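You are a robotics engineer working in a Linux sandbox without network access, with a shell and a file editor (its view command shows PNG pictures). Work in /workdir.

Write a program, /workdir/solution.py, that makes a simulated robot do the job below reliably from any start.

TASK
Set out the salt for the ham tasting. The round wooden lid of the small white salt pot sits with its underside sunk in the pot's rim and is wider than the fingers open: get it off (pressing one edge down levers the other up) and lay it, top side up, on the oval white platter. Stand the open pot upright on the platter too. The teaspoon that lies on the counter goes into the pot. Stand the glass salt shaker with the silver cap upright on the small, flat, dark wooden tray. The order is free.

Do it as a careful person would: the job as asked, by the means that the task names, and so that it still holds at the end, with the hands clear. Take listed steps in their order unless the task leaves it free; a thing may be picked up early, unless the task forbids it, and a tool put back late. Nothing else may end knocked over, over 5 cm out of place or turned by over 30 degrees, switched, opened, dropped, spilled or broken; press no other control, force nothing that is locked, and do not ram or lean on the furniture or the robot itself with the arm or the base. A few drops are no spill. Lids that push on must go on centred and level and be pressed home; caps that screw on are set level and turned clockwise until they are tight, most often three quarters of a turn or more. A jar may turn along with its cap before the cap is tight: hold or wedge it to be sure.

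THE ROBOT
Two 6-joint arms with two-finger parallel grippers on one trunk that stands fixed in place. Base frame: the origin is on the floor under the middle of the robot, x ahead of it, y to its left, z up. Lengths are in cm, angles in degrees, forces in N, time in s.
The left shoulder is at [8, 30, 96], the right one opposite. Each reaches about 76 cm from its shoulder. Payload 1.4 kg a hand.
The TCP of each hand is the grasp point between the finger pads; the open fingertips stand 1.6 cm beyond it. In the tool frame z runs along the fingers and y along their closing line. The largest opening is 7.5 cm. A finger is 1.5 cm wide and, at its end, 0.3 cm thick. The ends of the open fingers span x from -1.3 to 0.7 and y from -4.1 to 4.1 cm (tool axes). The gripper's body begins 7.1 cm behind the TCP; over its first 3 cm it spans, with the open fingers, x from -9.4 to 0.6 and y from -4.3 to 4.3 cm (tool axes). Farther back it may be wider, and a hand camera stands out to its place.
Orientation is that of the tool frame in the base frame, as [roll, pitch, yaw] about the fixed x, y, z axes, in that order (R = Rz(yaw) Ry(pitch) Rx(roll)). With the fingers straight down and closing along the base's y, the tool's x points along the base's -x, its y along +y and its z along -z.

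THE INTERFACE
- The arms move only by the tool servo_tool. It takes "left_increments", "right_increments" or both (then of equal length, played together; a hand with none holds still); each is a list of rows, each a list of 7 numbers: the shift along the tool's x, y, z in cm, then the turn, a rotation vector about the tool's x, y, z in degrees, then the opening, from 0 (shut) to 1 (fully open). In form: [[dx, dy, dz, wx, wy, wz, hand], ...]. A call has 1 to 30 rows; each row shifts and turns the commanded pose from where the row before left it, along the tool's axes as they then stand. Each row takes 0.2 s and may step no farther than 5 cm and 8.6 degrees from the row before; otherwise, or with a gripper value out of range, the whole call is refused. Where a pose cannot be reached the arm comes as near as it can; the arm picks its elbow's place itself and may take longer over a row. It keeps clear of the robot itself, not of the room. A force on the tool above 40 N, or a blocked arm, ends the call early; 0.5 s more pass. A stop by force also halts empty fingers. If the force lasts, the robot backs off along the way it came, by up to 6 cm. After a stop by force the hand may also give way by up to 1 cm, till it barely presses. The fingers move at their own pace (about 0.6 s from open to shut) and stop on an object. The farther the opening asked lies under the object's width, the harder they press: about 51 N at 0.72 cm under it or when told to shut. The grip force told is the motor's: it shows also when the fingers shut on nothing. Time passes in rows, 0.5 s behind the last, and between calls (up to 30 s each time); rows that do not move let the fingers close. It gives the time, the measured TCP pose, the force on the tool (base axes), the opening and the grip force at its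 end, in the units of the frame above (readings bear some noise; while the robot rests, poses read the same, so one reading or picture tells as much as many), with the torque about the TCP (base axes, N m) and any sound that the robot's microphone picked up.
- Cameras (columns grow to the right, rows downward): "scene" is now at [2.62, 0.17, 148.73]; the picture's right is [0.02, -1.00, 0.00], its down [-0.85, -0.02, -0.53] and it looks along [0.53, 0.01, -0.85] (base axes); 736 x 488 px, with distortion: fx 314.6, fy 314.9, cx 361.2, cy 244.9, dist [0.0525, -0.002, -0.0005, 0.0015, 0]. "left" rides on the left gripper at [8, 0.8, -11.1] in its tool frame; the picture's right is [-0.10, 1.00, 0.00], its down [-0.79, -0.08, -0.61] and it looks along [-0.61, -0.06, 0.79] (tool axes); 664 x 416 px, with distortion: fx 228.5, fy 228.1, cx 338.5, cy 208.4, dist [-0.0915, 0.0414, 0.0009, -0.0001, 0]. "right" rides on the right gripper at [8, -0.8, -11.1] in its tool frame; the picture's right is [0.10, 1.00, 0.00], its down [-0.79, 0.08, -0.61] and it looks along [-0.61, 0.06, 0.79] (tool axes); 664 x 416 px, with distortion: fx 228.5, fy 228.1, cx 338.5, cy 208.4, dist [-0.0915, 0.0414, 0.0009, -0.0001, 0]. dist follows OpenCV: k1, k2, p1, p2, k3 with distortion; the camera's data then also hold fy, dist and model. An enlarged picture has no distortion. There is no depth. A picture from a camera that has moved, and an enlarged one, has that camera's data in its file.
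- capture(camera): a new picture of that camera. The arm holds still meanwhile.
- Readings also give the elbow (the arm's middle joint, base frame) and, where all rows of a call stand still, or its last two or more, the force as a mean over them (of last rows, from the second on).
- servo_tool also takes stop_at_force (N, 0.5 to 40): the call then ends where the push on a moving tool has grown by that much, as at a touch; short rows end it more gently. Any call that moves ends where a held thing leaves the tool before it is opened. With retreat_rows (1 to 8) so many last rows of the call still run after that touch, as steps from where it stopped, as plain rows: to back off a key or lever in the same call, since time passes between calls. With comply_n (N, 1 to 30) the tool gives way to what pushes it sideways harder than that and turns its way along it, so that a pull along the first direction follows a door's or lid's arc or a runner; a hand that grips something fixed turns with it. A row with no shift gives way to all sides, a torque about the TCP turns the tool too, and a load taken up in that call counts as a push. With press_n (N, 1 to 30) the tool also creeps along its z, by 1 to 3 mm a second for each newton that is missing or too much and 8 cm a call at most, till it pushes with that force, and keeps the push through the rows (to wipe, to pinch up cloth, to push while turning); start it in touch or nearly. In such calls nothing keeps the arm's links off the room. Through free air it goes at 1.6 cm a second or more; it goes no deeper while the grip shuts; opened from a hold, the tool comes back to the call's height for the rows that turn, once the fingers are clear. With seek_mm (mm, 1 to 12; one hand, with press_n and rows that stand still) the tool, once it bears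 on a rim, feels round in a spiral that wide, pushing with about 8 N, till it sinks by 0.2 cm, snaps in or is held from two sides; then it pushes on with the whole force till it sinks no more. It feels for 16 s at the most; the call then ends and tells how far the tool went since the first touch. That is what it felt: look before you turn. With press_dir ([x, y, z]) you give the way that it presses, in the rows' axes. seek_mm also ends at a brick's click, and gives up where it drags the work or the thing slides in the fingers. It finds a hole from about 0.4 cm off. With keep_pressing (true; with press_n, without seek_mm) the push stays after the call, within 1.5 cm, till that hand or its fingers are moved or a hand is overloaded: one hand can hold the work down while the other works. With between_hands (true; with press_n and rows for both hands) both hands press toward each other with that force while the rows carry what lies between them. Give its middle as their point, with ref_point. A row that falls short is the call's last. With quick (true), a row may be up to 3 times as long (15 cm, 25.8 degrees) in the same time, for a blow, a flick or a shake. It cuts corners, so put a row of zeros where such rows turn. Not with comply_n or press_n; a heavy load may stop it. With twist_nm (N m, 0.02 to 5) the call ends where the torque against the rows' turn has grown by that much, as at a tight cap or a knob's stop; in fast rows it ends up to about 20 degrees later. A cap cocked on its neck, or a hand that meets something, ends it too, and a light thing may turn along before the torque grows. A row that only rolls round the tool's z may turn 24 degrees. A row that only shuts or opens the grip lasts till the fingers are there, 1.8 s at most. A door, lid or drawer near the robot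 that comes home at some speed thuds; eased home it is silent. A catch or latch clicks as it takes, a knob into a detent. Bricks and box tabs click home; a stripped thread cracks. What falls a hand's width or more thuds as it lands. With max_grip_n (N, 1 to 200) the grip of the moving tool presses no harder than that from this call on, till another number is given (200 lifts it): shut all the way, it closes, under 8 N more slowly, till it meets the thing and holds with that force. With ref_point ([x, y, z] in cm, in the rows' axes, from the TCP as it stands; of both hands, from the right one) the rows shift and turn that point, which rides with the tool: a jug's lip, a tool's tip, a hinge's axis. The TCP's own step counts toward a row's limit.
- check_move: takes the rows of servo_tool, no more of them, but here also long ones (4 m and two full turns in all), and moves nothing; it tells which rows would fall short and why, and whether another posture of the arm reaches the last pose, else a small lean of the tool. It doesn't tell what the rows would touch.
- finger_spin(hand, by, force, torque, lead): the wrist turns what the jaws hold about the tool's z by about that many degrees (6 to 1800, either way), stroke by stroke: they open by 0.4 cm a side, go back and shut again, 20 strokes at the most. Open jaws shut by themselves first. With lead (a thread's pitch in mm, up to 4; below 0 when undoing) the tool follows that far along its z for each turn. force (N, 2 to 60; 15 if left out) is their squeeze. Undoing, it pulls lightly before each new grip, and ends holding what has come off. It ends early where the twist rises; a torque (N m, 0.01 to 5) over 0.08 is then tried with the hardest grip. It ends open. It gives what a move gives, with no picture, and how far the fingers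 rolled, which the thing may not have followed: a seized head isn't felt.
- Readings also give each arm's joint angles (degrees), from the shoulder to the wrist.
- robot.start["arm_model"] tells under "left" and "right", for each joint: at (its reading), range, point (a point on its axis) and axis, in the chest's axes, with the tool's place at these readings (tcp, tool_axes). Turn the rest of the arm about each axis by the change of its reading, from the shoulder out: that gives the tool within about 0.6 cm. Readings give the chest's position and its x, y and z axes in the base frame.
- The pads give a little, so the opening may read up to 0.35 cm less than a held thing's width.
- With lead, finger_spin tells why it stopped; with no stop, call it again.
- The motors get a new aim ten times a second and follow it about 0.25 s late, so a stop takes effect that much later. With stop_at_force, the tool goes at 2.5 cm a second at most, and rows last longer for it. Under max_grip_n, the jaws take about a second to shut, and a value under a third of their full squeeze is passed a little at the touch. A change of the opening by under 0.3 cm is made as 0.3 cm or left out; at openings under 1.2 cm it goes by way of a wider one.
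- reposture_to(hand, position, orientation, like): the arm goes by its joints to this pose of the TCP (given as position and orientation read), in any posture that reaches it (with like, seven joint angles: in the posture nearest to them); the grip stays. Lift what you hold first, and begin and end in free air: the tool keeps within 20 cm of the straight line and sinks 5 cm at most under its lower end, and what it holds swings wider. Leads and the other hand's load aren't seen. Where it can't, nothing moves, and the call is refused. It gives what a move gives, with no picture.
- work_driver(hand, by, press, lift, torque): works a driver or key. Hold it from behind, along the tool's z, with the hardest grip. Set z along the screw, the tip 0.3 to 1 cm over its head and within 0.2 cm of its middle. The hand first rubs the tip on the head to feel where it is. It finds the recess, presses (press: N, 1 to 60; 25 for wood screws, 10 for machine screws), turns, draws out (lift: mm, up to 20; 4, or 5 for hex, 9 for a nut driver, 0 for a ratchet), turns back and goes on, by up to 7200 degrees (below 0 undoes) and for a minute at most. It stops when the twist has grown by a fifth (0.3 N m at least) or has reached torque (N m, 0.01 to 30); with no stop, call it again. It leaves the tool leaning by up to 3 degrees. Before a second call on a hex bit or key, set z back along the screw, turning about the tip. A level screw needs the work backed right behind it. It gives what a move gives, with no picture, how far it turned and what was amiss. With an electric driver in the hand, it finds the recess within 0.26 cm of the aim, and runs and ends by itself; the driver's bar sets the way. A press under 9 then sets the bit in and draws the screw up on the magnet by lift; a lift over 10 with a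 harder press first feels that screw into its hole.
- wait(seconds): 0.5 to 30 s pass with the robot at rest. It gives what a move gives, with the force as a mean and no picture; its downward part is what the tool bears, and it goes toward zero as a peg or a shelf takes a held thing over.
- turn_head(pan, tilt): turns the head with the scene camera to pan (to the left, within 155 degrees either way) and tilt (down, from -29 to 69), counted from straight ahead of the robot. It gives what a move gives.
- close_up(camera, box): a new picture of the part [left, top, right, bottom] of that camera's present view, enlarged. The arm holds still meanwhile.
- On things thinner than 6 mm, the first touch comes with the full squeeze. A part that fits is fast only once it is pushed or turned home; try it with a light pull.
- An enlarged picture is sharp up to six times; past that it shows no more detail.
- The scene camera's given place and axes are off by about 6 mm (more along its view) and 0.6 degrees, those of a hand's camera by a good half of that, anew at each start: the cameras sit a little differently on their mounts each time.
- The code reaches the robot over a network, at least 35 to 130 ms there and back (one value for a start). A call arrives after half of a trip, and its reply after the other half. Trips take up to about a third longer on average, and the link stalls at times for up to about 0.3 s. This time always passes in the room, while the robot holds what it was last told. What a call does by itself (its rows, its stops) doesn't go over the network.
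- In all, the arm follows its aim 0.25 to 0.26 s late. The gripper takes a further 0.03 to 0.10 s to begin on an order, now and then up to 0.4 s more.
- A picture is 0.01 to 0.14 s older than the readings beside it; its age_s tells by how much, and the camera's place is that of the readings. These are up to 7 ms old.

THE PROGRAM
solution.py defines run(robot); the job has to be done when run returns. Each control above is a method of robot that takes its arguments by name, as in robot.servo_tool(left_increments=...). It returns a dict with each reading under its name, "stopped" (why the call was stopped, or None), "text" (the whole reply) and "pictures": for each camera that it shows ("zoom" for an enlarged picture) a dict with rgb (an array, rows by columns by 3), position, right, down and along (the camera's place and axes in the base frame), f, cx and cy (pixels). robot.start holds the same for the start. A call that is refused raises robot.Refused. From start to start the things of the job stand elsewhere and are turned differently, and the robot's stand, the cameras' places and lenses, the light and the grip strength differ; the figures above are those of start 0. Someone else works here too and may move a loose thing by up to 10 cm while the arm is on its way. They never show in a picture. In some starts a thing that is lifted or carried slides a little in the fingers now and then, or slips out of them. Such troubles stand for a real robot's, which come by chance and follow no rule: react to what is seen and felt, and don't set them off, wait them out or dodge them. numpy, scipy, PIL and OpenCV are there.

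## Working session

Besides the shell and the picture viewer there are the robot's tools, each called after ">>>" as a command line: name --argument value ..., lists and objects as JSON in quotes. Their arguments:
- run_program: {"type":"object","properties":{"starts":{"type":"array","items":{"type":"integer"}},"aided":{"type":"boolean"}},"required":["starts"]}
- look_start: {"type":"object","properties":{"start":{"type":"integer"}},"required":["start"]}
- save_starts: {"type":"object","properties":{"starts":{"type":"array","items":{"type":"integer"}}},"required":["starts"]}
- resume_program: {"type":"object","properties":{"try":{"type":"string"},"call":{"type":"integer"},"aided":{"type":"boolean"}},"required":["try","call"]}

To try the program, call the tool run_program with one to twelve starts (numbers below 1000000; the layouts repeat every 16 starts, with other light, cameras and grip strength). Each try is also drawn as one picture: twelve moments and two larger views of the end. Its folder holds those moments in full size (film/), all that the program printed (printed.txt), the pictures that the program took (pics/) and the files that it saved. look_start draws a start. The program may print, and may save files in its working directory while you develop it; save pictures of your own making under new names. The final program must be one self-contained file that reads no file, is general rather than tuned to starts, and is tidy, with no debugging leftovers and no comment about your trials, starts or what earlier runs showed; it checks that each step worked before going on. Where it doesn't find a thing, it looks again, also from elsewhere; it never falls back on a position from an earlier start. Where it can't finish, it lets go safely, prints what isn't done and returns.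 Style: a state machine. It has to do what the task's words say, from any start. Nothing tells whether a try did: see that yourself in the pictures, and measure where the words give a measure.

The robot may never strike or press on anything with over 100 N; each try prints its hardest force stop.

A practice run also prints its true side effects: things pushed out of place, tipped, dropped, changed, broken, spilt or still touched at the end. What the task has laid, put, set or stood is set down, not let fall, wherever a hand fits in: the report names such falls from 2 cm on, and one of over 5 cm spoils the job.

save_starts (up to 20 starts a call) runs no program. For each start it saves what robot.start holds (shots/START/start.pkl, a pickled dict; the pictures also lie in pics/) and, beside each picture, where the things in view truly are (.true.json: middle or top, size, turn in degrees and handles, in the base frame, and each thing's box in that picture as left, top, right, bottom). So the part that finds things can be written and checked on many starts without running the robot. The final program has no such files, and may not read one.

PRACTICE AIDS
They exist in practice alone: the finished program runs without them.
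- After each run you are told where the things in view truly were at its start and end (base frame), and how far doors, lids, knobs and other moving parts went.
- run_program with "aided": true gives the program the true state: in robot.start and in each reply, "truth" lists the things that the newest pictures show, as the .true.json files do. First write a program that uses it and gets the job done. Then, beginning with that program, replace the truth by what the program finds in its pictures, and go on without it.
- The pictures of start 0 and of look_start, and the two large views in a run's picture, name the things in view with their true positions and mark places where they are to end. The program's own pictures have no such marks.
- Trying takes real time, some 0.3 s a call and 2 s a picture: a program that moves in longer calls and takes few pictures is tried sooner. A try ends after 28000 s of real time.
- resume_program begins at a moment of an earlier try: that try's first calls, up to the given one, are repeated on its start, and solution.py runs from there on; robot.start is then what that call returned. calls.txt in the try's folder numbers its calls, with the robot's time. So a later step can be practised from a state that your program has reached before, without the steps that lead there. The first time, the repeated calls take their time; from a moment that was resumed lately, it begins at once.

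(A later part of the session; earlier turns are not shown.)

```bash
cd /workdir/dev; cat src/c_view.py src/f_head.py
```

```text
# ---------------------------------------------------------------- pictures

def bilinear(image, uv):
    flat = np.asarray(uv, np.float32).reshape(-1, 2)
    padded = np.resize(flat, (-(-len(flat) // 1000), 1000, 2))
    values = cv2.remap(image, padded, None, cv2.INTER_LINEAR, borderMode=cv2.BORDER_REPLICATE)
    return values.reshape(-1, *image.shape[2:])[:len(flat)].reshape(uv.shape[:-1] + image.shape[2:])


def lattice(reaches, step):
    counts = (int(reach / step + 1e-6) for reach in reaches)
    return step * np.array(list(itertools.product(*(range(-n, n + 1) for n in counts))), float)


class View:
    """An undistorted picture as maps of lightness, warmth and redness, with its camera.

    Of an outline's 160 points, so many are needed in view for a fit to count in full.
    """

    def __init__(self, picture, needed=15):
        self.needed = needed
        self.camera = Pose(picture["position"], np.column_stack([picture[k] for k in ("right", "down", "along")]))
        self.focal = np.array([picture["f"], picture.get("fy", picture["f"])], float)
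        self.centre = np.array([picture["cx"], picture["cy"]], float)
        rgb = np.asarray(picture["rgb"], np.float32)
        self.usable = np.ones(rgb.shape[:2], np.float32)
        if picture.get("dist") is not None:
            K = np.array([[self.focal[0], 0, self.centre[0]], [0, self.focal[1], self.centre[1]], [0, 0, 1]])
            maps = cv2.initUndistortRectifyMap(K, np.array(picture["dist"], float), None, K, rgb.shape[1::-1], cv2.CV_32FC1)
            rgb = cv2.remap(rgb, *maps, cv2.INTER_LINEAR, borderMode=cv2.BORDER_REPLICATE)
            self.usable = cv2.remap(self.usable, *maps, cv2.INTER_NEAREST)
        self.usable[[0, 1, -2, -1]] = self.usable[:, [0, 1, -2, -1]] = 0
        self.rgb = rgb
        red, green, blue = cv2.split(cv2.GaussianBlur(rgb, (0, 0), 0.7))
        total = red + green + blue + 20
        self.maps = np.dstack([np.log(total), (red - blue) / total, (red - 2 * green + blue) / total])

    def project(self, points):
        local = self.camera.inverse() @ points
        return self.centre + self.focal * local[..., :2] / np.maximum(local[..., 2:], 1.0)

    def scale(self, point):
        """Pixels to the centimetre at the point."""
        return self.focal[0] / np.maximum((point - self.camera.p) @ self.camera.R[:, 2], 1.0)

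    def sees(self, uv):
        return bilinear(self.usable, uv) > 0.99

    def hide(self, shape, pose, margin=3):
        """Leaves out the part of the picture that the shape covers."""
        for points, _ in shape:
            hull = cv2.convexHull(np.clip(self.project(pose @ points), -5000, 5000).astype(np.int32))
            cv2.fillConvexPoly(self.usable, hull, 0)
            cv2.polylines(self.usable, [hull], True, 0, 2 * margin + 1)

    def outline(self, shape, pose, count=160, whole=False):
        """Points of the shape on its visible outline, their outward normals in the picture and their tints."""
        hulls = []
        for points, tint in shape:
            uv = self.project(pose @ points)
            order = cv2.convexHull(uv.astype(np.float32), returnPoints=False)[:, 0]
            hulls.append((points[order], uv[order], tint))
        spacing = min(900.0, sum(cv2.arcLength(uv.astype(np.float32), True) for _, uv, _ in hulls)) / count
        found = []
        for k, (points, uv, tint) in enumerate(hulls):
            sides = np.roll(uv, -1, 0) - uv
            lengths = np.linalg.norm(sides, axis=1) + 1e-9
            starts = np.r_[0, np.cumsum(lengths)]
            along = np.arange(spacing / 2, starts[-1], spacing)
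            i = np.searchsorted(starts, along) - 1
            share = ((along - starts[i]) / lengths[i])[:, None]
            normals = sides[i, ::-1] * [1, -1] / lengths[i, None]
            beyond = uv[i] + share * sides[i] + 0.7 * normals
            keep = self.sees(beyond) | whole
            for j, (_, cover, other_tint) in enumerate(hulls):
                if j < k or j > k and other_tint is tint:
                    edges, offsets = np.roll(cover, -1, 0) - cover, beyond[:, None] - cover
                    keep &= np.any(edges[:, 0] * offsets[..., 1] < edges[:, 1] * offsets[..., 0], axis=1)
            spots = points[i] + share * (np.roll(points, -1, 0) - points)[i]
            found.append(np.c_[spots, normals, np.tile(tint, (len(i), 1))][keep])
        return np.split(np.vstack(found), [3, 5], axis=1)

    def contrast(self, uv, normals, tints, width, maps=None):
        """How well the picture steps from the tint to something else at these points, from 0 to 1."""
        maps = self.maps if maps is None else maps
        step = bilinear(maps, uv - width * normals) - bilinear(maps, uv + width * normals)
        strength = np.sum(step * tints[..., :3], -1) + tints[..., 3] * np.abs(step[..., 0])
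        return np.maximum(strength, 0) / (1 + np.abs(strength)) * self.sees(uv)

    def search(self, shape, poses, shifts, slack, count, whole=False):
        """Those of the poses, shifted by those of the shifts, with which the outline lies best on edges."""
        width = max(1.0, slack * self.scale(np.mean([pose.p for pose in poses], 0)))
        maps, found = cv2.GaussianBlur(self.maps, (0, 0), width / 2), []
        for pose in poses:
            points, normals, tints = self.outline(shape, pose, 50 if whole else 70, whole)
            if len(points) < 8:
                continue
            uv = self.project((pose @ points)[None] + shifts[:, None])
            seen = self.sees(uv).sum(1)
            scores = self.contrast(uv, normals, tints, width, maps).sum(1) / np.maximum(seen, 0.7 * len(points))
            for _ in range(count):
                best = np.argmax(scores)
                found.append((scores[best], pose.moved(shifts[best]), uv[best]))
                scores[np.abs(uv - uv[best]).mean((1, 2)) < 1.5 * width] = -1
        return [pose for _, pose, _ in sorted(found, key=lambda entry: -entry[0])[:count]]

    def edges(self, shape, pose, reach):
        """Outline points with their normals, the offset to the best edge, and its contrast.

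        Offsets count in pixels, or in coarser steps where the thing is very near.
        """
        points, normals, tints = self.outline(shape, pose)
        coarse = np.clip(self.scale(pose @ points) / 15, 1, 3)[:, None]
        normals = normals * coarse
        offsets = np.linspace(-reach, reach, 21)
        uv = self.project(pose @ points)[:, None] + offsets[:, None] * normals[:, None]
        contrast = self.contrast(uv, normals[:, None], tints[:, None], max(1.2, reach / 6))
        raw = contrast / (1 - contrast)
        best = np.clip(np.argmax(contrast * (1 - 0.3 * (offsets / reach) ** 2), 1), 1, len(offsets) - 2)
        near = np.abs(offsets - offsets[best, None]) <= 2.0
        weights = near * raw ** 4 + 1e-12 * near
        return points, normals / coarse ** 2, (weights @ offsets) / weights.sum(1), contrast[np.arange(len(best)), best]

    def fit(self, shape, pose, freedom, start=None, pivot=None):
        """Moves the shape's outline onto the picture's edges, beginning at the start.

        The freedom is how far it may be off the pose: cm along x, y and z, and degrees about them at the pivot.
        Gives the pose and the share of the outline that then lies on edges.
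        """
        freedom, start, pivot = np.asarray(freedom, float), start or pose, pose.p if pivot is None else pivot

        def placed(delta):
            turn = rotation(delta[3:])
            return Pose(pivot + turn @ (pose.p - pivot) + delta[:3], turn @ pose.R)

        change = np.r_[0, 0, 0, rotation_vector(start.R @ pose.R.T)]
        change[:3] = start.p - placed(change).p
        for reach in (9, 7, 7, 5, 4, 3, 3):
            if len(self.outline(shape, placed(change))[0]) < 15:
                return pose, 0.0
            points, normals, offsets, contrast = self.edges(shape, placed(change), reach)
            uv = self.project(placed(change) @ points)
            slopes = np.column_stack([np.sum((self.project(placed(change + 0.01 * freedom * axis) @ points) - uv)
                                             * normals, 1) / 0.01 for axis in np.eye(6)])
            past, step = change / np.maximum(freedom, 1e-9), np.zeros(6)
            for _ in range(5):
                weights = 0.2 * contrast / (1 + ((offsets - slopes @ step) / (reach / 3)) ** 2) ** 2
                step = np.linalg.solve(slopes.T @ (slopes * weights[:, None]) + np.eye(6),
                                       slopes.T @ (weights * offsets) - past)
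            change = change + step * freedom
        _, _, offsets, contrast = self.edges(shape, placed(change), 4)
        return placed(change), np.sum((np.abs(offsets) < 1.6) & (contrast > 0.4)) / max(len(offsets), self.needed)

    def find(self, shape, poses, spread, freedom, count=4, step=None):
        """The best fit within the spread (along x, y and z) of any of the poses."""
        step = step or max(0.15, max(spread) / 7)
        starts = self.search(shape, poses, lattice(spread, step), 0.75 * step, count) or poses[:1]
        return max((self.fit(shape, start, freedom) for start in starts), key=lambda fit: fit[1])

    def find_known(self, shape, pose, doubt):
        """The best fit of a thing with a known pose; the doubt, up to 1, is how far off the camera's pose may be."""
        pivot = self.camera.p
        poses = [Pose(pivot, rotation(doubt * turn)) @ pose.moved(-pivot) for turn in lattice((6, 6, 0), 6)]
        starts = self.search(shape, poses, doubt * lattice((2.8, 2.8, 2.0), 0.4), 0.1 + 0.2 * doubt, 8)
        freedom = doubt * np.array([1.5, 1.5, 1.5, 5, 5, 4])
        return max((self.fit(shape, pose, freedom, start, pivot) for start in [pose] + starts), key=lambda fit: fit[1])

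    def keep_wood(self, counter_points):
        """Leaves out all that is less warm or less red than the counter at these points."""
        maps = cv2.GaussianBlur(self.maps, (0, 0), 2.5)
        uv = self.project(counter_points)
        if self.sees(uv).any():
            counter = np.percentile(bilinear(maps, uv[self.sees(uv)]), 60, axis=0)
            wood = np.all(maps[..., 1:] > counter[1:] - [0.07, 0.018], axis=-1).astype(np.uint8)
            self.usable *= cv2.erode(cv2.dilate(wood, np.ones((3, 3))), np.ones((9, 9)))


# ---------------------------------------------------------------- finding the things from the head

STANDING, LYING, ASLANT = [1, 1, 1, 0, 0, 0], [1, 1, 0.7, 0, 0, 10], [1, 1, 1, 6, 6, 0]
SURE = 0.85
BASES = {"platter": (36.0, 24.8, WELL), "tray": (13.1, 8.2, TRAY_TOP)}


def scan(view, shape, middle, before, freedom, step, turns=(0,)):
    """The best fit near the earlier pose or, failing that, anywhere on the counter around the middle."""
    fits = [view.find(shape, [before], (1.5, 1.5, 0), freedom, 2)] if before else []
    if not fits or fits[0][1] < SURE:
        tiles = [Pose(middle + [x, y, 0], spin(2, turn)) for x in (-12, 12) for y in (-36, -12, 12, 36) for turn in turns]
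        starts = view.search(shape, tiles, lattice((12, 12, 0), step), 0.75 * step, 6, whole=True)
        fits += [view.fit(shape, view.fit(shape, start, freedom)[0], freedom) for start in starts]
    return max(fits, key=lambda fit: fit[1], default=(None, 0.0))


def slid_to(view, pose, height):
    """The pose moved along its line of sight to the height, and set level."""
    ray = pose.p - view.camera.p
    return Pose(view.camera.p + ray * (height - view.camera.p[2]) / ray[2], spin(2, bearing(pose.R[:, 0])))


def spoon_within(view, pot):
    """The spoon, if its handle leans on the pot's rim. The grainy salt is left out of the view."""
    eye = view.camera.p - pot.p
    seen, _ = view.find(open_pot(eye), [pot], (0.6, 0.6, 0), STANDING, 2)
    view.hide(open_pot(eye, 4.2, 1.6)[:1], seen, 2)
    leaning = [spoon_leaning(seen.p, heading, reach) for heading in range(0, 360, 8) for reach in (1.5, 3.5)]
    spoon, share = view.find(HANDLE, leaning, (1.5, 1.5, 0), [0.6, 0.6, 0.4, 4, 4, 5], 10, 0.35)
    trace_head("dipped", view, HANDLE, spoon, share, 0.55)
    return {"spoon": spoon.moved(pot.p - seen.p)} if share > 0.55 else {}


def scan_for_platter(view, middle, before):
    """Finds the platter; its size in the picture tells how far the camera's place is off along its view."""
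    pose, share = scan(view, PLATTER, middle, before, LYING, 1.5, range(0, 180, 20))
    if pose:
        heights = [slid_to(view, pose, COUNTER + height) for height in (-2, 0, 2)]
        pose, share = view.find(PLATTER, heights, (1, 1, 0), [1, 1, 1.5, 0, 0, 10], 4, 0.25)
    trace_head("platter", view, PLATTER, pose, share, 0.6)
    if share < 0.6:
        return None
    along = view.camera.R[:, 2]
    shift = along * (COUNTER - pose.p[2]) / along[2]
    view.camera = view.camera.moved(shift)
    return pose.moved(shift)


class Survey:
    """The things in one picture from the head. What has been found is left out of the search for the rest."""

    def __init__(self, view, middle, before):
        self.view, self.middle, self.before, self.seen = view, middle, before, {}
        platter = scan_for_platter(view, middle, before.get("platter"))
        self.look_for("shaker", SHAKER, 0.55, STANDING, 0.6)
        closed = self.look_for("pot", CLOSED_POT, 0.65, STANDING, 0.8)
        if not closed:
            self.look_for_open_pot()
            self.look_for("lid", LID[:1], 0.65, ASLANT, 0.8)
        self.look_for("spoon", SPOON, 0.7, LYING, 0.65, range(0, 360, 10))
        if platter:
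            self.seen["platter"] = platter
            view.keep_wood(platter @ oval(44, 33, 0))
            self.look_for("tray", TRAY, 0.58, LYING, 0.6, range(0, 180, 15))
        self.things = {name: self.at_rest(name) for name in self.seen}
        if closed:
            self.things["lid"] = self.things["pot"].moved(LID_SEAT * UP)

    def at_rest(self, name):
        """The pose of a thing on what bears it: the platter, the tray or the counter."""
        for base, (length, width, top) in BASES.items():
            if base in self.seen and name not in BASES:
                pose = slid_to(self.view, self.seen[name], COUNTER + top)
                x, y, _ = slid_to(self.view, self.seen[base], COUNTER).inverse() @ pose.p
                if math.hypot(x / length, y / width) < 0.45:
                    return pose
        return slid_to(self.view, self.seen[name], COUNTER)

    def look_for(self, name, shape, least, *search):
        return self.note(name, shape, *scan(self.view, shape, self.middle, self.before.get(name), *search), least)

    def look_for_open_pot(self):
        """The open pot's looks depend on where it stands, so the counter is searched in small tiles."""
        def shape(pose):
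            return open_pot(self.view.camera.p - pose.p)

        tiles = [Pose(self.middle + [x, y, 0]) for x in (-18, -6, 6, 18) for y in (-36, -12, 12, 36)]
        starts = [start for tile in tiles
                  for start in self.view.search(shape(tile), [tile], lattice((6, 12, 0), 0.7), 0.5, 1, whole=True)]
        pose, share = max((self.view.fit(shape(start), start, STANDING) for start in starts), key=lambda fit: fit[1])
        self.note("pot", shape(pose), pose, share, 0.55)

    def note(self, name, shape, pose, share, least):
        trace_head(name, self.view, shape, pose, share, least)
        if share >= least:
            self.view.hide(shape, pose, 2)
            self.seen[name] = pose
        return share >= least


class Head:
    def __init__(self, robot):
        self.robot, self.pan, self.wide = robot, None, None

    def turn(self, pan):
        if self.pan is None or abs(pan - self.pan) > 6:
            self.robot.turn_head(pan=float(pan), tilt=48)
            self.pan, self.wide = pan, View(self.robot.capture(camera="scene")["pictures"]["scene"], 85)

    def enlarge(self, point, reach):
        """A picture of what lies within the reach before and behind the point, and half as much again aside."""
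        size = np.array(self.wide.rgb.shape[1::-1])
        half = np.minimum(np.array([1.5, 1]) * reach * self.wide.scale(point), size / 2)
        corner = np.clip(self.wide.project(point) - half, 0, size - 2 * half)
        box = [int(value) for value in (*corner, *(corner + 2 * half))]
        return View(self.robot.close_up(camera="scene", box=box)["pictures"]["zoom"], 85)

    def find_platter(self):
        for pan in (0, -30, 30):
            self.turn(pan)
            platter = scan_for_platter(self.wide, 62 * level(pan) + COUNTER * UP, None)
            if platter:
                return platter
        return None

    def survey(self, before, wanted=THINGS):
        """Finds the things anew; for a wanted one that is missing it looks farther to both sides."""
        platter, things = before.get("platter") or self.find_platter(), {}
        for aside, reach in ((0, 28), (16, 24), (-16, 24)) if platter else ():
            middle = platter.p + [-12, aside - 8, 0]
            self.turn(bearing(middle))
            things = {**Survey(self.enlarge(middle, reach), middle, before).things, **things}
            if "pot" in things and "spoon" not in things and not lid_on_pot(things):
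                things.update(spoon_within(self.enlarge(things["pot"].p + 4 * UP, 10), things["pot"]))
            if set(wanted) <= set(things):
                break
        return things
```

```bash
cd /workdir/dev; cat src/e_plan.py; cat build.py stub.sh lib.py lag.py brief.sh
```

```text
# ---------------------------------------------------------------- choosing grasps

TRAY_TOP, WELL, SALT_LEVEL = 0.9, 0.6, 2.0
LID_GAP, HOOK_PITCH, LID_PITCH, LEAVE_PITCH = 4.0, 25.0, 15.0, 40.0
LID_OFF_MIDDLE, POT_OFF_MIDDLE = (7.5, 0.0), (5.5, 1.5)
SPOON_GAP, SPOON_GRIP = 3.0, -1.2
POT_GAP, WALL_LEAN = 3.6, 8.0


def posts_of(things, *without):
    """Upright cylinders (x, y, radius, top) that cover the things."""
    sizes = {"pot": (6.3, 6.0), "lid": (6.3, 1.8), "shaker": (2.4, 14.0), "tray": (6.0, TRAY_TOP)}
    posts = []
    for name, pose in things.items():
        if name in without:
            continue
        if name == "platter":
            posts += [(x, y, 1.8, z) for x, y, z in pose @ oval(32.6, 21.4, 2.7, count=32)]
            posts += [(x, y, 9.0, z) for x, y, z in pose @ [[-5.5, 0, 1.3], [5.5, 0, 1.3]]]
        elif name == "spoon":
            if "pot" in without and spoon_in_pot(things):
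                continue
            posts += [(x, y, 1.2, z + 0.3) for x, y, z in pose @ [[x, 0, 1] for x in (-6, -3, 0, 3, 6)]]
        else:
            posts.append((*pose.p[:2], sizes[name][0], pose.p[2] + sizes[name][1]))
    return posts


def ease(hand, poses, gap, posts, ample=12):
    """1 where the arm has ample room at all the poses, 0 and less where it has none."""
    room = min(joint_room(hand, pose) for pose in poses) / ample
    if room <= 0:
        return room
    return min(1.0, room, min(clearance(hand, pose, gap, posts, touching=True) for pose in poses) / 3)


def best(options):
    """Of options (ease, cost, choice) the one with the best merit, as (merit, choice)."""
    return max(((room - cost, choice) for room, cost, choice in options if room > 0.15),
               key=lambda option: option[0], default=(-np.inf, None))


def lid_pose(middle, heading, pitch, roll, radius, height, gap=LID_GAP):
    """The hand on its side, with its lower fingertip at this radius and height from the middle."""
    R = tool(heading, pitch, roll)
    return Pose(middle - radius * level(heading) + height * UP - R @ [0, -np.sign(roll) * gap / 2, TIP], R)


def rim_pose(foot, heading, pitch, side):
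    """The hand astride the pot's wall on its left (side 1) or right (side -1)."""
    return Pose(foot, spin(2, heading)) @ Pose([0.5, 5.45 * side, 3.8], spin(0, -WALL_LEAN * side) @ tool(0, pitch))


def platter_spot(platter, end, offset):
    """A place in the platter's well, offset toward its left (end 1) or right (end -1) end and toward the robot."""
    return platter @ (np.sign(platter.R[1, 0]) * np.array([end * offset[0], offset[1], 0])) + WELL * UP


def plan_shaker(things):
    shaker, spot, posts = things["shaker"].p, things["tray"].p + TRAY_TOP * UP, posts_of(things, "shaker")

    def options():
        for hand, pitch in itertools.product(SIDE, (30, 36, 42, 48)):
            def at(foot, back):
                for turn in (0, 20, -20, 40, -40, 60, -60):
                    pose = Pose(foot + 8 * UP, tool(outward(hand, foot) + turn, pitch))
                    yield ease(hand, [pose, pose.backed(back), pose.moved(4 * UP)], FULL_GAP, posts), abs(turn) / 200, pose
            (taking, grasp), (setting, place) = best(at(shaker, 9)), best(at(spot, 8))
            yield 1, 2 - taking - setting + abs(pitch - 42) / 100, (hand, grasp, place)
    return best(options())


def plan_pot(things, spot):
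    foot, posts = things["pot"].p, posts_of(things, "pot")
    handle = things["spoon"] @ [-7, 0, 0] - foot if spoon_in_pot(things) else None

    def options():
        for hand, pitch, side in itertools.product(SIDE, (32, 36, 41, 47, 55), (1, -1)):
            def at(point, taking):
                for turn in (0, 20, -20, 40, -40):
                    heading = outward(hand, point) + turn
                    pose = rim_pose(point, heading, pitch, side)
                    room = ease(hand, [pose, pose.moved(4 * UP), pose.backed(8)], POT_GAP, posts)
                    if taking and handle is not None:
                        room = min(room, (abs(wrap(bearing(handle) - heading - 105 * side)) - 50) / 35)
                    yield room, abs(turn) / 200, pose
            (taking, grasp), (setting, place) = best(at(foot, True)), best(at(spot, False))
            yield 1, 2 - taking - setting + abs(pitch - 50) / 100, (hand, grasp, place)
    return best(options())


def plan_lid(things):
    foot, posts = things["pot"].p, posts_of(things, "pot", "lid")

    def options():
        for end in (1, -1):
            spot = platter_spot(things["platter"], end, LID_OFF_MIDDLE)
            later = plan_pot(dict(things, lid=Pose(spot)), platter_spot(things["platter"], -end, POT_OFF_MIDDLE))[0]
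            for hand, roll in itertools.product(SIDE, (90, -90)):
                def hooks():
                    for turn in (0, 15, -15, 30, -30, 45, -45):
                        heading = outward(hand, foot) + turn
                        poses = [lid_pose(foot, heading, pitch, roll, radius, height) for pitch, radius, height in
                                 ((HOOK_PITCH, 11, 7), (HOOK_PITCH, 6, 4.5), (LID_PITCH, 3, 7))]
                        yield ease(hand, poses, LID_GAP, posts), abs(turn) / 200 + abs(heading) / 400, heading

                def lays():
                    for turn in (0, 15, -15, 30, -30):
                        heading = outward(hand, spot) + turn
                        poses = [lid_pose(spot, heading, pitch, roll, radius, height) for pitch, radius, height in
                                 ((LID_PITCH, 3, 7), (LEAVE_PITCH, 5, 3), (LEAVE_PITCH, 12, 7))]
                        others = posts_of(things, "platter", "lid")
                        yield ease(hand, poses, LID_GAP, others), abs(turn) / 200 + abs(heading) / 400, heading
                (taking, hook), (setting, lay) = best(hooks()), best(lays())
                yield 1, 2 - taking - setting - max(later, -3) / 2, (hand, roll, hook, lay, end)
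    return best(options())


def spoon_dipped(foot, heading, dip, roll):
    """The spoon with its bowl on the salt, pointing along the heading, and its handle over the rim."""
    R = spin(2, heading) @ spin(1, dip) @ spin(0, roll)
    return Pose(foot + 2.6 * level(heading) + SALT_LEVEL * UP - R @ [7, 0, 0.8], R)


def spoon_leaning(foot, heading, reach):
    """The spoon at rest on the pot's rim, with its tip so far beyond the pot's middle."""
    R = spin(2, heading) @ spin(1, math.degrees(math.atan2(4.4, reach + 5.5)))
    return Pose(foot + reach * level(heading) + 1.6 * UP - R @ [7, 0, 0.8], R)


def spoon_in_pot(things):
    return {"spoon", "pot"} <= set(things) and np.linalg.norm((things["spoon"] @ [4.7, 0, 0.9] - things["pot"].p)[:2]) < 4.8


def plan_spoon(things):
    """The fingers must close nearly level, or the flat handle rolls over between them."""
    spoon, foot = things["spoon"], things["pot"].p
    posts, others = posts_of(things, "spoon", "tray"), posts_of(things, "spoon", "pot")
    pot = [(*foot[:2], 6.0, foot[2] + POT_HEIGHT)]

    def grasps():
        for hand, way, pitch, lean in itertools.product(SIDE, (0, 180), range(45, 130, 10), (0, 5, -5, 10, -10, 14, -14)):
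            R = spin(2, way) @ spin(0, lean) @ tool(0, pitch)
            grasp = spoon @ Pose([SPOON_GRIP, 0, 0.35] - TIP * R[:, 2] + 0.6 * abs(R[2, 0]) * UP, R)
            room = ease(hand, [grasp, grasp.moved(1.5 * UP)], SPOON_GAP, posts, 7)
            if room > 0.15:
                room = min(room, clearance(hand, within_reach(hand, grasp.backed(6)), SPOON_GAP, posts) / 3)
                yield room, (lean / 16) ** 2 + abs(pitch - 85) / 200, hand, grasp

    def dips(hand, grasp):
        grip, twist = spoon.inverse() @ grasp, joints_at(hand, grasp)[0][5]
        for choice in itertools.product(range(0, 360, 20), (38, 50), (0, 20, -20)):
            pose = spoon_dipped(foot, *choice) @ grip
            room = ease(hand, [pose, pose.moved(3 * UP)], SPOON_GAP, others)
            if room > 0.15:
                room = min(room, clearance(hand, pose, SPOON_GAP, pot, fingers=False) / 2)
                sideways = abs(math.sin(math.radians(choice[0] - outward(hand, foot))))
                turn = abs(joints_at(hand, pose)[0][5] - twist)
                yield room, turn / 600 + sideways / 8 + (choice[1] - 38 + abs(choice[2])) / 100, choice

    def options():
        for room, cost, hand, grasp in sorted(grasps(), key=lambda grasp: grasp[1] - grasp[0])[:25]:
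            setting, dip = best(dips(hand, grasp))
            if dip:
                yield room, cost + 1 - setting, (hand, grasp, dip)
    return best(options())


def lid_on_pot(things):
    return {"lid", "pot"} <= set(things) and np.linalg.norm(things["lid"].p - things["pot"].p - LID_SEAT * UP) < 1.5


def on_platter(things, name, share):
    if name not in things or "platter" not in things:
        return False
    x, y, _ = things["platter"].inverse() @ things[name].p
    return math.hypot(x / 18, y / 12.4) < share


def pot_spot(things):
    end = -1 if things["lid"].p[1] > things["platter"].p[1] else 1
    return platter_spot(things["platter"], end, POT_OFF_MIDDLE)


def plan_pot_move(things):
    return plan_pot(things, pot_spot(things))


def undone(things):
    """What is still to do, by the name of the thing to move."""
    done = {"shaker": {"shaker", "tray"} <= set(things) and np.linalg.norm((things["shaker"].p - things["tray"].p)[:2]) < 2.5,
            "lid": on_platter(things, "lid", 0.65) and not lid_on_pot(things),
            "spoon": spoon_in_pot(things),
            "pot": on_platter(things, "pot", 0.6)}
    words = {"shaker": "the shaker is not on the tray", "lid": "the lid is not on the platter",
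             "spoon": "the spoon is not in the pot", "pot": "the pot is not on the platter"}
    return {name: words[name] for name in words if not done[name]}


def ready_for(name, things):
    """Whether all that the step needs has been found and the steps before it are done."""
    needed = {"shaker": {"tray"}, "lid": {"pot", "platter"}, "spoon": {"pot"}, "pot": {"lid", "platter"}}[name]
    return needed | {name} <= set(things) and (name == "shaker" or lid_on_pot(things) == (name == "lid"))


import glob,re,sys
HEAD='''"""Sets out the salt: the shaker onto the tray, the lid and the open pot onto the platter, the spoon into the pot.

The head camera finds the things by fitting their outlines. Before each grasp and each setting down, the hand's
camera measures the arm against the thing itself. After every step the counter is surveyed anew, and the next
state is chosen from what is seen there.
"""
'''
text=''.join(open(f).read() for f in sorted(glob.glob('/workdir/dev/src/*.py')))
text=''.join(l for l in text.splitlines(True) if not re.match(r'\s*trace(_head)?\(',l))
open('/workdir/solution.py','w').write(HEAD+text)
open('/workdir/dev/built.py','w').write(HEAD+text)
print(len(text.splitlines()),'lines; longest',max(map(len,text.splitlines())))
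printf "import sys; sys.path.insert(0,'/workdir/dev')\nimport lib\nrun=lib.debug_run\n" > /workdir/solution.py
import glob,json,pickle,sys
for f in sorted(glob.glob('/workdir/dev/src/*.py')): exec(compile(open(f).read(),f,'exec'))
np.set_printoptions(precision=2,suppress=True,linewidth=200)
def load(f):
    d=json.load(open(f.replace('.png','.json'))); d={k:(np.array(v) if isinstance(v,list) else v) for k,v in d.items()}
    d['rgb']=cv2.imread(f)[:,:,::-1].copy(); return d
def truth(s): return {t['name']:t for t in json.load(open(f'/workdir/shots/{s%16}/pics/000_scene.true.json'))['things']}
def sheet(ims,cols,w,out='/tmp/a.png'):
    ims=[cv2.resize(i,(w,int(i.shape[0]*w/i.shape[1])),interpolation=cv2.INTER_AREA if i.shape[1]>w else cv2.INTER_CUBIC) for i in ims]
    ims=[i if i.ndim==3 else np.dstack([i]*3) for i in ims]
    h=max(i.shape[0] for i in ims); ims=[np.pad(i,((0,h-i.shape[0]),(0,0),(0,0))) for i in ims]
    while len(ims)%cols: ims.append(ims[0]*0)
    cv2.imwrite(out,np.vstack([np.hstack(ims[i:i+cols]) for i in range(0,len(ims),cols)])[:,:,::-1])
def data(r): return pickle.load(open(f'/workdir/runs/{r}/data.pkl','rb'))
def tpose(t):
    c=np.array(t['centre']); return Pose([c[0],c[1],c[2]-t['size'][2]/2],spin(2,t.get('yaw',0)))
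def draw(v,items,zoom=3,pad=15,size=None):
    """items: (shape,pose,colour)"""
    uvs=[v.project(p@v.outline(s,p,200)[0]) for s,p,c in items]
    a=np.vstack(uvs+[v.project(items[0][1].p)[None]]); lo=np.maximum(a.min(0)-pad,0).astype(int); hi=np.minimum(a.max(0)+pad,v.rgb.shape[1::-1]).astype(int)
    im=v.rgb[lo[1]:hi[1],lo[0]:hi[0]]
    if im.size==0: return np.zeros((size or 50,size or 50,3),np.uint8)
    if size: zoom=size/max(im.shape[:2])
    im=cv2.resize(np.clip(255*(im/255)**.7,0,255).astype(np.uint8),None,fx=zoom,fy=zoom,interpolation=cv2.INTER_CUBIC)
    for uv,(s,p,c) in zip(uvs,items):
        for q in (uv-lo+.5)*zoom-.5: cv2.circle(im,(int(q[0]*4),int(q[1]*4)),4,c,-1,cv2.LINE_AA,2)
    if size: im=np.pad(im,((0,max(0,size-im.shape[0])),(0,max(0,size-im.shape[1])),(0,0)))[:size,:size]
    return im
SH={'salt bowl':'CLOSED_POT','teaspoon':'SPOON','salt shaker':'SHAKER','mill tray':'TRAY','serving platter':'PLATTER'}
def grid(r,step,rz=None):
    a=np.arange(-r,r+1e-6,step); z=np.arange(-rz,rz+1e-6,step) if rz else [0]
    return np.array(list(itertools.product(a,a,z)))
class Spy:
    """Wraps the robot; keeps the newest truth and all pictures."""
    def __init__(s,r): s.r=r; s.start=r.start; s.Refused=r.Refused; s.T={}; s.note(r.start); s.last=r.start; s.pics=[]; s.n=0; s.calls=[]
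    def note(s,rep):
        for t in rep.get('truth') or []: s.T[t['name']]=t
    def __getattr__(s,n):
        f=getattr(s.r,n)
        def g(**k):
            rep=f(**k); s.note(rep); s.n+=1
            for m,lim in(('salt bowl',13),('salt shaker',10)):
                if m in s.T and s.T[m].get('tilt',0)>lim and 'time_s' in rep: print('  TILT c%d'%s.n,s.tell(m),'gaps %.2f %.2f'%(rep['left_finger_gap'],rep['right_finger_gap']))
            if rep.get('sound'): print('  sound c%d'%s.n,rep['sound'])
            if 'time_s' in rep: s.last=rep
            s.calls.append((n,k,{a:b for a,b in rep.items() if a not in('pictures','truth')},{m:s.T.get(m) for m in NAMES.values()}))
            if n in('capture','close_up'): s.pics+=list(rep['pictures'].values())
            return rep
        return g
    def tell(s,*names): return ' | '.join('%s %s t%.0f'%(n[-4:],np.array(s.T[n]['centre']),s.T[n].get('tilt',0)) for n in names)
def aided_posts(C): return [(*C['salt bowl'][:2],6.3,97.3),(*C['salt shaker'][:2],2.3,104)]+[(C['serving platter'][0],C['serving platter'][1]+d,12,92.8) for d in(-6,6)]
def begin(robot):
    robot=Spy(robot); C={n:np.array(t['centre']) for n,t in robot.T.items()}
    arms={h:Arm(robot,h) for h in SIDE}
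    for a in arms.values():
        a.follow([Pose([min(a.aim.p[0],28)-2,a.aim.p[1],108],tool(bearing(a.aim.p-shoulder(a.hand))*.5,60))],3,6); a.park([])
    robot.turn_head(pan=bearing((C['serving platter']+C['teaspoon'])/2+[-3,-6,0]),tilt=48)
    return robot,arms,C,aided_posts(C)
NAMES={'pot':'salt bowl','lid':'salt bowl lid','spoon':'teaspoon','shaker':'salt shaker','tray':'mill tray','platter':'serving platter'}
def things_of(T):
    out={n:tpose(T[m]) for n,m in NAMES.items() if m in T}
    for n in('pot','lid','shaker'):
        if n in out: out[n].R=np.eye(3)
    return out
TR={'ims':[],'recs':[]}
def trace(tag,name,view,shape,seen,share,known,job):
    r=job.robot; a=job.arm; t=r.last['time_s']; has=bool(r.T)
    if tag=='survey':
        print('survey t%.0f c%d'%(t,r.n),head_line(job.things,r.T,HT)); v=HV[-1]
        if 'pot' in job.things and not lid_on_pot(job.things) and not spoon_in_pot(job.things): job.head.enlarge(job.things['pot'].p+4*UP,10)
        if has: print('     ',r.tell(*[m for m in NAMES.values() if m in r.T]))
        TR['ims'].append(head_image(v,HT)[:,66:-66]); HT.clear(); TR['recs'].append(dict(tag='survey',things={n:(p.p,p.R) for n,p in job.things.items()},pic=len(r.pics)-1,T=dict(r.T))); return
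    if view is None:
        if a: print('  %s t%.0f c%d tcp %s lag %s gap %.2f'%(tag,t,r.n,a.pose.p,a.aim.p-a.pose.p,a.gap),r.tell(NAMES[name]) if has else '')
        return
    if tag=='held':
        b=a.pose@seen@job.held; mid=b@[0,0,{'shaker':6.1,'lid':.8,'spoon':.7,'pot':3}[name]]
        print('  held %s t%.0f c%d q%.2f d %s rot %s gap %.2f -> %s t%.0f'%(name,t,r.n,share,seen.p,rotation_vector(seen.R).round(),a.gap,mid.round(1),b.tilt()),r.tell(NAMES[name]) if has else '')
    else: print('  %s %s t%.0f c%d q%.2f d %s rot %s gap %.2f'%(tag,name,t,r.n,share,seen.p-known.p,rotation_vector(seen.R@known.R.T).round(),a.gap),r.tell(NAMES[name]) if NAMES[name] in r.T else '')
    im=np.clip(255*(view.rgb/255)**.7,0,255).astype(np.uint8)
    for q in view.project(seen@view.outline(shape,seen,120)[0]): cv2.circle(im,(int(q[0]),int(q[1])),1,(0,255,0),-1)
    cv2.putText(im,'%s %s %.2f'%(tag[0],name,share),(85,400),0,1,(255,255,0),2); TR['ims'].append(im[:,80:-80])
    TR['recs'].append(dict(tag=tag,name=name,pic=len(r.pics)-1,camera=(view.camera.p,view.camera.R),usable=np.packbits(view.usable>0),known=(known.p,known.R),seen=(seen.p,seen.R),share=share,tcp=(a.pose.p,a.pose.R),gap=a.gap,T=dict(r.T),held=(job.held.p,job.held.R) if job.holding else None,shape=shape))
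def true_things(T):
    th=things_of(T)
    if 'spoon' in th:
        t=T['teaspoon']; R=spin(2,t['yaw'])@spin(1,t.get('tilt',0)); th['spoon']=Pose(np.array(t['centre'])-.7*R[:,2],R)
    return th
def debug_run(robot):
    robot=Spy(robot)
    try: Job(robot).run()
    finally:
        if TR['ims']: sheet(TR['ims'],7,270,'seq.png')
        for p in robot.pics: p['rgb']=cv2.imencode('.png',p['rgb'])[1]
        pickle.dump(dict(recs=TR['recs'],pics=robot.pics,calls=robot.calls),open('trace.pkl','wb')); print('\n'*3000)
def trace_of(r):
    D=pickle.load(open(glob.glob(f'/workdir/runs/{r}*/trace.pkl')[0] if '_' not in r else f'/workdir/runs/{r}/trace.pkl','rb'))
    for p in D['pics']: p['rgb']=cv2.imdecode(p['rgb'],1)
    return D

HT=[];HV=[None]
def trace_head(name,view,shape,pose,share,least): HT.append((name,shape,pose,share,least)); HV[0]=HV[0] if name=='dipped' else view
def head_image(v,ht):
    im=np.clip(255*(v.rgb/255)**.7,0,255).astype(np.uint8)
    for name,shape,pose,share,least in ht:
        if pose is None or share<least: continue
        for q in v.project(pose@v.outline(shape,pose,90,True)[0]): cv2.circle(im,(int(q[0]),int(q[1])),1,(255,0,255) if name=='dipped' else (0,255,0),-1)
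    return im
def head_line(th,T,ht):
    tt=true_things(T); o=' '.join('%s %.2f%s'%(n[:4],s,'' if s>=l else '-') for n,_,_,s,l in ht)+' | err'
    for n in THINGS:
        if n not in th: o+=' NO-'+n
        elif n in tt: o+=' %.1f'%np.linalg.norm((th[n].p-tt[n].p)[:2])+('/%.0f'%wrap(bearing(th[n].R[:,0])-bearing(tt[n].R[:,0])) if n=='spoon' else '')
    return o
from lib import *
# lag.py run: aim minus reading while something is held
D=pickle.load(open(f'../runs/{sys.argv[1]}/trace.pkl','rb')); C={}; line=''
for i,(n,k,rep,T) in enumerate(D['calls'],1):
    h=next((a[:-11] for a in k if a.endswith('_increments')),None)
    if not h: continue
    M=Pose(rep[h+'_position'],Rotation.from_euler('xyz',rep[h+'_orientation'],degrees=True).as_matrix())
    if h not in C: C[h]=Pose([30.7,30*SIDE[h],88.5],spin(1,180))
    z=C[h].p[2]
    for r in k[h+'_increments']: C[h]=C[h]@Pose(r[:3],rotation(r[3:6]))
    if rep['stopped']: C[h]=M
    if rep[h+'_grasp_force']>20: line+=' %d:%+.1f>%.1f'%(i,C[h].p[2]-z,C[h].p[2]-M.p[2])
    elif line: print(line); line=''
#!/bin/bash
# setbacks, weak fits and the verdict of the newest (or given) runs
n=${1:-$(ls /workdir/runs | tail -1 | cut -c1-3)}
for d in /workdir/runs/${n}*; do echo "== $(basename $d)"; grep -v '^$' $d/printed.txt | grep -E '^[a-zA-Z_]+( done)?:|setback|TILT|sound|sight.* q0\.[0-4]|Not done|NO-|Trace|Error' | cut -c1-${2:-150}; done; true
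```

```bash
cd /workdir/dev; ls ../runs | tail -30; cat ua.py; for r in $(ls ../runs | grep -E '^02[0-2]'); do echo $r; python lag.py $r | tail -1; done; cat ../runs/024_start109/calls.txt | tail -40
```

```text
019_start37
019_start38
019_start39
019_start40
020_start35
020_start36
020_start37
020_start41
020_start42
021_start41
021_start43
021_start44
021_start45
021_start46
021_start47
022_start45
022_start47
023_start44
024_start100
024_start101
024_start102
024_start103
024_start104
024_start105
024_start106
024_start107
024_start108
024_start109
024_start110
024_start111
from lib import *
def zooms(run): return [load(f) for f in sorted(glob.glob(f'../runs/{run}/pics/*zoom.png'))]
020_start35
020_start36
020_start37
020_start41
020_start42
021_start41
021_start43
021_start44
021_start45
021_start46
021_start47
022_start45
 164:+0.0>-1.0 165:+3.0>1.1 166:+1.1>2.0 167:+0.9>2.0 169:+9.1>1.8 170:+0.2>2.9 171:+1.1>3.3 172:+0.4>3.2 173:-6.9>3.2 174:+0.2>1.8 175:-1.4>1.6 177:+0.0>2.4 178:-0.6>2.2 179:+0.2>4.2 180:+1.3>1.5 181:-2.7>3.0 182:+1.5>3.2 183:-1.5>3.3 184:-0.2>3.1 185:-0.4>2.7 186:-0.4>2.4 187:-0.4>1.9 188:-0.4>1.6
022_start47
 146:+0.0>-0.5 147:+2.5>1.6 148:+1.5>2.0 149:+0.4>1.6 151:+2.6>2.5 152:+1.3>1.5 153:-1.0>0.9 154:-0.6>1.0 155:-0.4>1.6 156:+0.8>2.0 158:-0.4>1.7 159:+0.9>1.9 160:-1.7>3.2 161:+1.6>3.2 162:-2.0>2.7 163:+1.2>3.6 164:+0.9>4.1 165:+0.5>3.5 166:-1.5>2.9 167:-0.2>2.6 168:-0.4>2.7 169:-0.4>2.8 170:-0.4>2.7 171:-0.4>2.4 172:-0.4>2.0 173:-0.4>1.7 174:-0.4>1.3
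132 229.8 s servo_tool
133 230.7 s servo_tool
134 230.8 s capture
135 232.7 s servo_tool
136 233.5 s servo_tool
137 240.1 s servo_tool
138 241.4 s servo_tool
139 242.4 s servo_tool
140 243.2 s servo_tool
141 243.2 s capture
142 247.3 s servo_tool
143 248.1 s servo_tool
144 254.7 s servo_tool
145 257.3 s servo_tool
146 258.3 s servo_tool
147 259.0 s servo_tool
148 260.0 s servo_tool
149 260.1 s close_up
150 282.4 s servo_tool
151 283.2 s servo_tool
152 289.8 s servo_tool
153 292.4 s servo_tool
154 293.4 s servo_tool
155 294.3 s servo_tool
156 295.1 s servo_tool
157 295.1 s capture
158 299.2 s servo_tool
159 300.1 s servo_tool
160 300.9 s servo_tool
161 302.1 s servo_tool
162 303.0 s servo_tool
163 304.1 s servo_tool
164 305.3 s servo_tool
165 306.5 s servo_tool
166 307.6 s servo_tool
167 309.8 s servo_tool
168 312.2 s servo_tool
169 318.5 s servo_tool
170 318.5 s close_up
171 333.3 s close_upTraceback (most recent call last):
  File "/workdir/dev/lag.py", line 4, in <module>
    for i,(n,k,rep,T) in enumerate(D['calls'],1):
                                   ~^^^^^^^^^
KeyError: 'calls'
Traceback (most recent call last):
  File "/workdir/dev/lag.py", line 4, in <module>
    for i,(n,k,rep,T) in enumerate(D['calls'],1):
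                                   ~^^^^^^^^^
KeyError: 'calls'
Traceback (most recent call last):
  File "/workdir/dev/lag.py", line 4, in <module>
    for i,(n,k,rep,T) in enumerate(D['calls'],1):
                                   ~^^^^^^^^^
KeyError: 'calls'
Traceback (most recent call last):
  File "/workdir/dev/lag.py", line 4, in <module>
    for i,(n,k,rep,T) in enumerate(D['calls'],1):
                                   ~^^^^^^^^^
KeyError: 'calls'
Traceback (most recent call last):
  File "/workdir/dev/lag.py", line 4, in <module>
    for i,(n,k,rep,T) in enumerate(D['calls'],1):
                                   ~^^^^^^^^^
KeyError: 'calls'
Traceback (most recent call last):
  File "/workdir/dev/lag.py", line 4, in <module>
    for i,(n,k,rep,T) in enumerate(D['calls'],1):
                                   ~^^^^^^^^^
KeyError: 'calls'
Traceback (most recent call last):
  File "/workdir/dev/lag.py", line 4, in <module>
    for i,(n,k,rep,T) in enumerate(D['calls'],1):
                                   ~^^^^^^^^^
KeyError: 'calls'
Traceback (most recent call last):
  File "/workdir/dev/lag.py", line 4, in <module>
    for i,(n,k,rep,T) in enumerate(D['calls'],1):
                                   ~^^^^^^^^^
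KeyError: 'calls'
Traceback (most recent call last):
  File "/workdir/dev/lag.py", line 4, in <module>
    for i,(n,k,rep,T) in enumerate(D['calls'],1):
                                   ~^^^^^^^^^
KeyError: 'calls'
Traceback (most recent call last):
  File "/workdir/dev/lag.py", line 4, in <module>
    for i,(n,k,rep,T) in enumerate(D['calls'],1):
                                   ~^^^^^^^^^
KeyError: 'calls'
Traceback (most recent call last):
  File "/workdir/dev/lag.py", line 4, in <module>
    for i,(n,k,rep,T) in enumerate(D['calls'],1):
                                   ~^^^^^^^^^
KeyError: 'calls'
```

```bash
cd /workdir/dev; cat c1.py ed.py cl.py h7.py h6.py; cat last.sh
```

```text
from lib import *
import os
def carries(*pre):
    for run in sorted(os.path.basename(os.path.dirname(f)) for a in pre for f in glob.glob(f'../runs/{a}*/trace.pkl')):
        D=pickle.load(open(f'../runs/{run}/trace.pkl','rb')); R=[r for r in D['recs'] if r['tag']!='sight']
        for a,b in zip(R,R[1:]):
            if a['tag']==b['tag']=='held':
                A,B=Pose(*a['tcp']),Pose(*b['tcp']); cam=np.array(D['pics'][a['pic']]['position'])
                hand='left' if D['pics'][a['pic']]['down']@A.R[:,1]<0 else 'right'
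                if np.linalg.norm(A.p-B.p)>3: yield run,a['name'],hand,A,B,a['gap'],posts_of(true_things(a['T']),a['name']),np.vstack([p[::3] for p,_ in a['shape']])
def old(hand,start,goal,gap,posts,load,want):
    def room(pose):
        pts=pose@load; return min(clearance(hand,pose,gap,posts)+1.7-want,pts[:,2].min()-COUNTER,room_around(pts,0.,posts))
    ways=[]
    for h in min(start.p[2],goal.p[2])+np.arange(0,20,.5):
        ends=[within_reach(hand,p.moved(max(0,h-p.p[2])*UP)) for p in(start,goal)]
        path=joint_path(hand,[joints_at(hand,p)[0] for p in ends]); ways.append((min(room(p) for p in ends+path),h,[(p@load)[:,2].min()-90 for p in path]))
        if ways[-1][0]>1.7: break
    return max(ways,key=lambda w:w[0]-.01*w[1])
if __name__=='__main__':
    out={}
    for run,name,hand,A,B,gap,posts,load in carries('018','019_start34','019_start38','019_start39','019_start40','020','021','022'):
        w=min(1.7,*(clearance(hand,p,gap,posts)-.2 for p in(A,B)))
        o,n=old(hand,A,B,gap,posts,load,1.7),old(hand,A,B,gap,posts,load,w)
        out.setdefault(name,[]).append('%s%s %.0f/%.0f(%.1f)'%(run[-2:],hand[0],max(o[2]),max(n[2]),w))
    for k,v in out.items(): print(k,'; '.join(v))
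def sub(f,*pairs):
    f='/workdir/dev/'+f
    s=open(f).read()
    for a,b in zip(pairs[::2],pairs[1::2]):
        assert s.count(a)==1,(f,a,s.count(a)); s=s.replace(a,b)
    open(f,'w').write(s)
def cut(f,a,b,new):
    f='/workdir/dev/'+f
    s=open(f).read(); i=s.index(a); j=s.index(b,i) if b else len(s); open(f,'w').write(s[:i]+new+s[j:])
from lib import *
# cl.py run lo hi thing
D=trace_of(sys.argv[1]); lo,hi=int(sys.argv[2]),int(sys.argv[3]); m=NAMES[sys.argv[4]]
for i,(n,k,rep,T) in enumerate(D['calls'],1):
    if not lo<=i<=hi: continue
    h=next((a[:-11] for a in k if a.endswith('_increments')),None)
    if not h: print(i,n); continue
    rows=np.array(k[h+'_increments']); t=T[m]
    R=Rotation.from_euler('xyz',rep[h+'_orientation'],degrees=True).as_matrix()
    print(i,'t%.1f n%d'%(rep['time_s'],len(rows)),(R@rows[:,:3].sum(0)).round(1),np.array(rep[h+'_position']).round(1),'g%.2f F%.0f'%(rep[h+'_finger_gap'],rep[h+'_grasp_force']),np.array(rep[h+'_wrist_force']).round(),'el%.0f'%rep[h+'_joint angles'][3],np.array(t['centre']),'t%s y%s'%(t.get('tilt'),t.get('yaw')),rep.get('stopped') or '',[(a,b) for a,b in rep.items() if 'reach' in a] or '')
from lib import *
from h6 import pots
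import multiprocessing as mp
cv2.setNumThreads(1)
S=list(pots(*sys.argv[1:]))
def within(p,pot,var):
    med,parts,hide,tint,need=var
    p=dict(p); 
    if med: p['rgb']=cv2.medianBlur(np.ascontiguousarray(p['rgb']),med)
    v=View(p,need); eye=v.camera.p-pot.p
    seen,_=v.find(open_pot(eye),[pot],(.6,.6,0),STANDING,2)
    if hide: v.hide(open_pot(eye,4.2,1.6)[:1],seen,2)
    tint=np.array(tint,float); sh=[(q,tint) for q,_ in SPOON[parts:]]
    lean=[spoon_leaning(seen.p,h,r) for h in range(0,360,8) for r in (1.5,3.5)]
    sp,s=v.find(sh,lean,(1.5,1.5,0),[.6,.6,.4,4,4,5],10,.35)
    return s,head_image(v,[('dipped',sh,sp,1,0)])[:,110:-110].copy()
V=[(0,1,1,[0,-15,0,8],80),(0,1,1,[0,-15,0,12],80),(0,1,1,[0,-8,0,12],80),(0,1,1,[-4,-20,0,10],80),(0,1,1,[-6,-20,0,6],80)]
def one(a): return within(S[a[0]][1],S[a[0]][2],V[a[1]])
if __name__=='__main__':
    has=np.array([s[3] for s in S])
    with mp.Pool(2) as P:
        for k in range(len(V)):
            o=P.map(one,[(i,k) for i in range(len(S))]); s=np.array([x[0] for x in o]); print(k,'true',np.sort(s[has])[:6],'false',np.sort(s[~has])[-5:])
            for (sc,im) in o: cv2.putText(im,'%.2f'%sc,(10,40),0,1.2,(255,255,0),2)
            sheet([x[1] for x in o],7,280,'/tmp/v%d.png'%k)
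from lib import *
import os
def pots(*pre):
    for run in sorted(os.path.basename(os.path.dirname(f)) for a in pre for f in glob.glob(f'../runs/{a}*/trace.pkl')):
        D=trace_of(run); P=D['pics']
        for r in [r for r in D['recs'] if r['tag']=='survey']:
            p=P[r['pic']]
            if p['f']>1300 and 'pot' in r['things']: yield run,p,Pose(*r['things']['pot']),r['T']['teaspoon']['centre'][2]>93
if __name__=='__main__':
    ims=[]
    for run,p,pot,has in pots('021'):
        HT.clear(); v=View(p,100); spoon_within(v,pot); _,sh,pose,s,_=HT[-1]
        im=head_image(v,[('dipped',sh,pose,1,0)])[:,110:-110].copy(); cv2.putText(im,'%s %s %.2f'%(run[-2:],has,s),(10,40),0,1.2,(255,255,0),2); ims.append(im)
    sheet(ims,7,280)
#!/bin/bash
# prints the newest runs' output
n=$(ls /workdir/runs | tail -1 | cut -c1-3)
for d in /workdir/runs/${n}_*; do echo "== $d"; grep -v '^$' $d/printed.txt | cut -c1-${1:-220}; [ -f $d/seq.png ] && cp $d/seq.png /tmp/a.png; done; true
```

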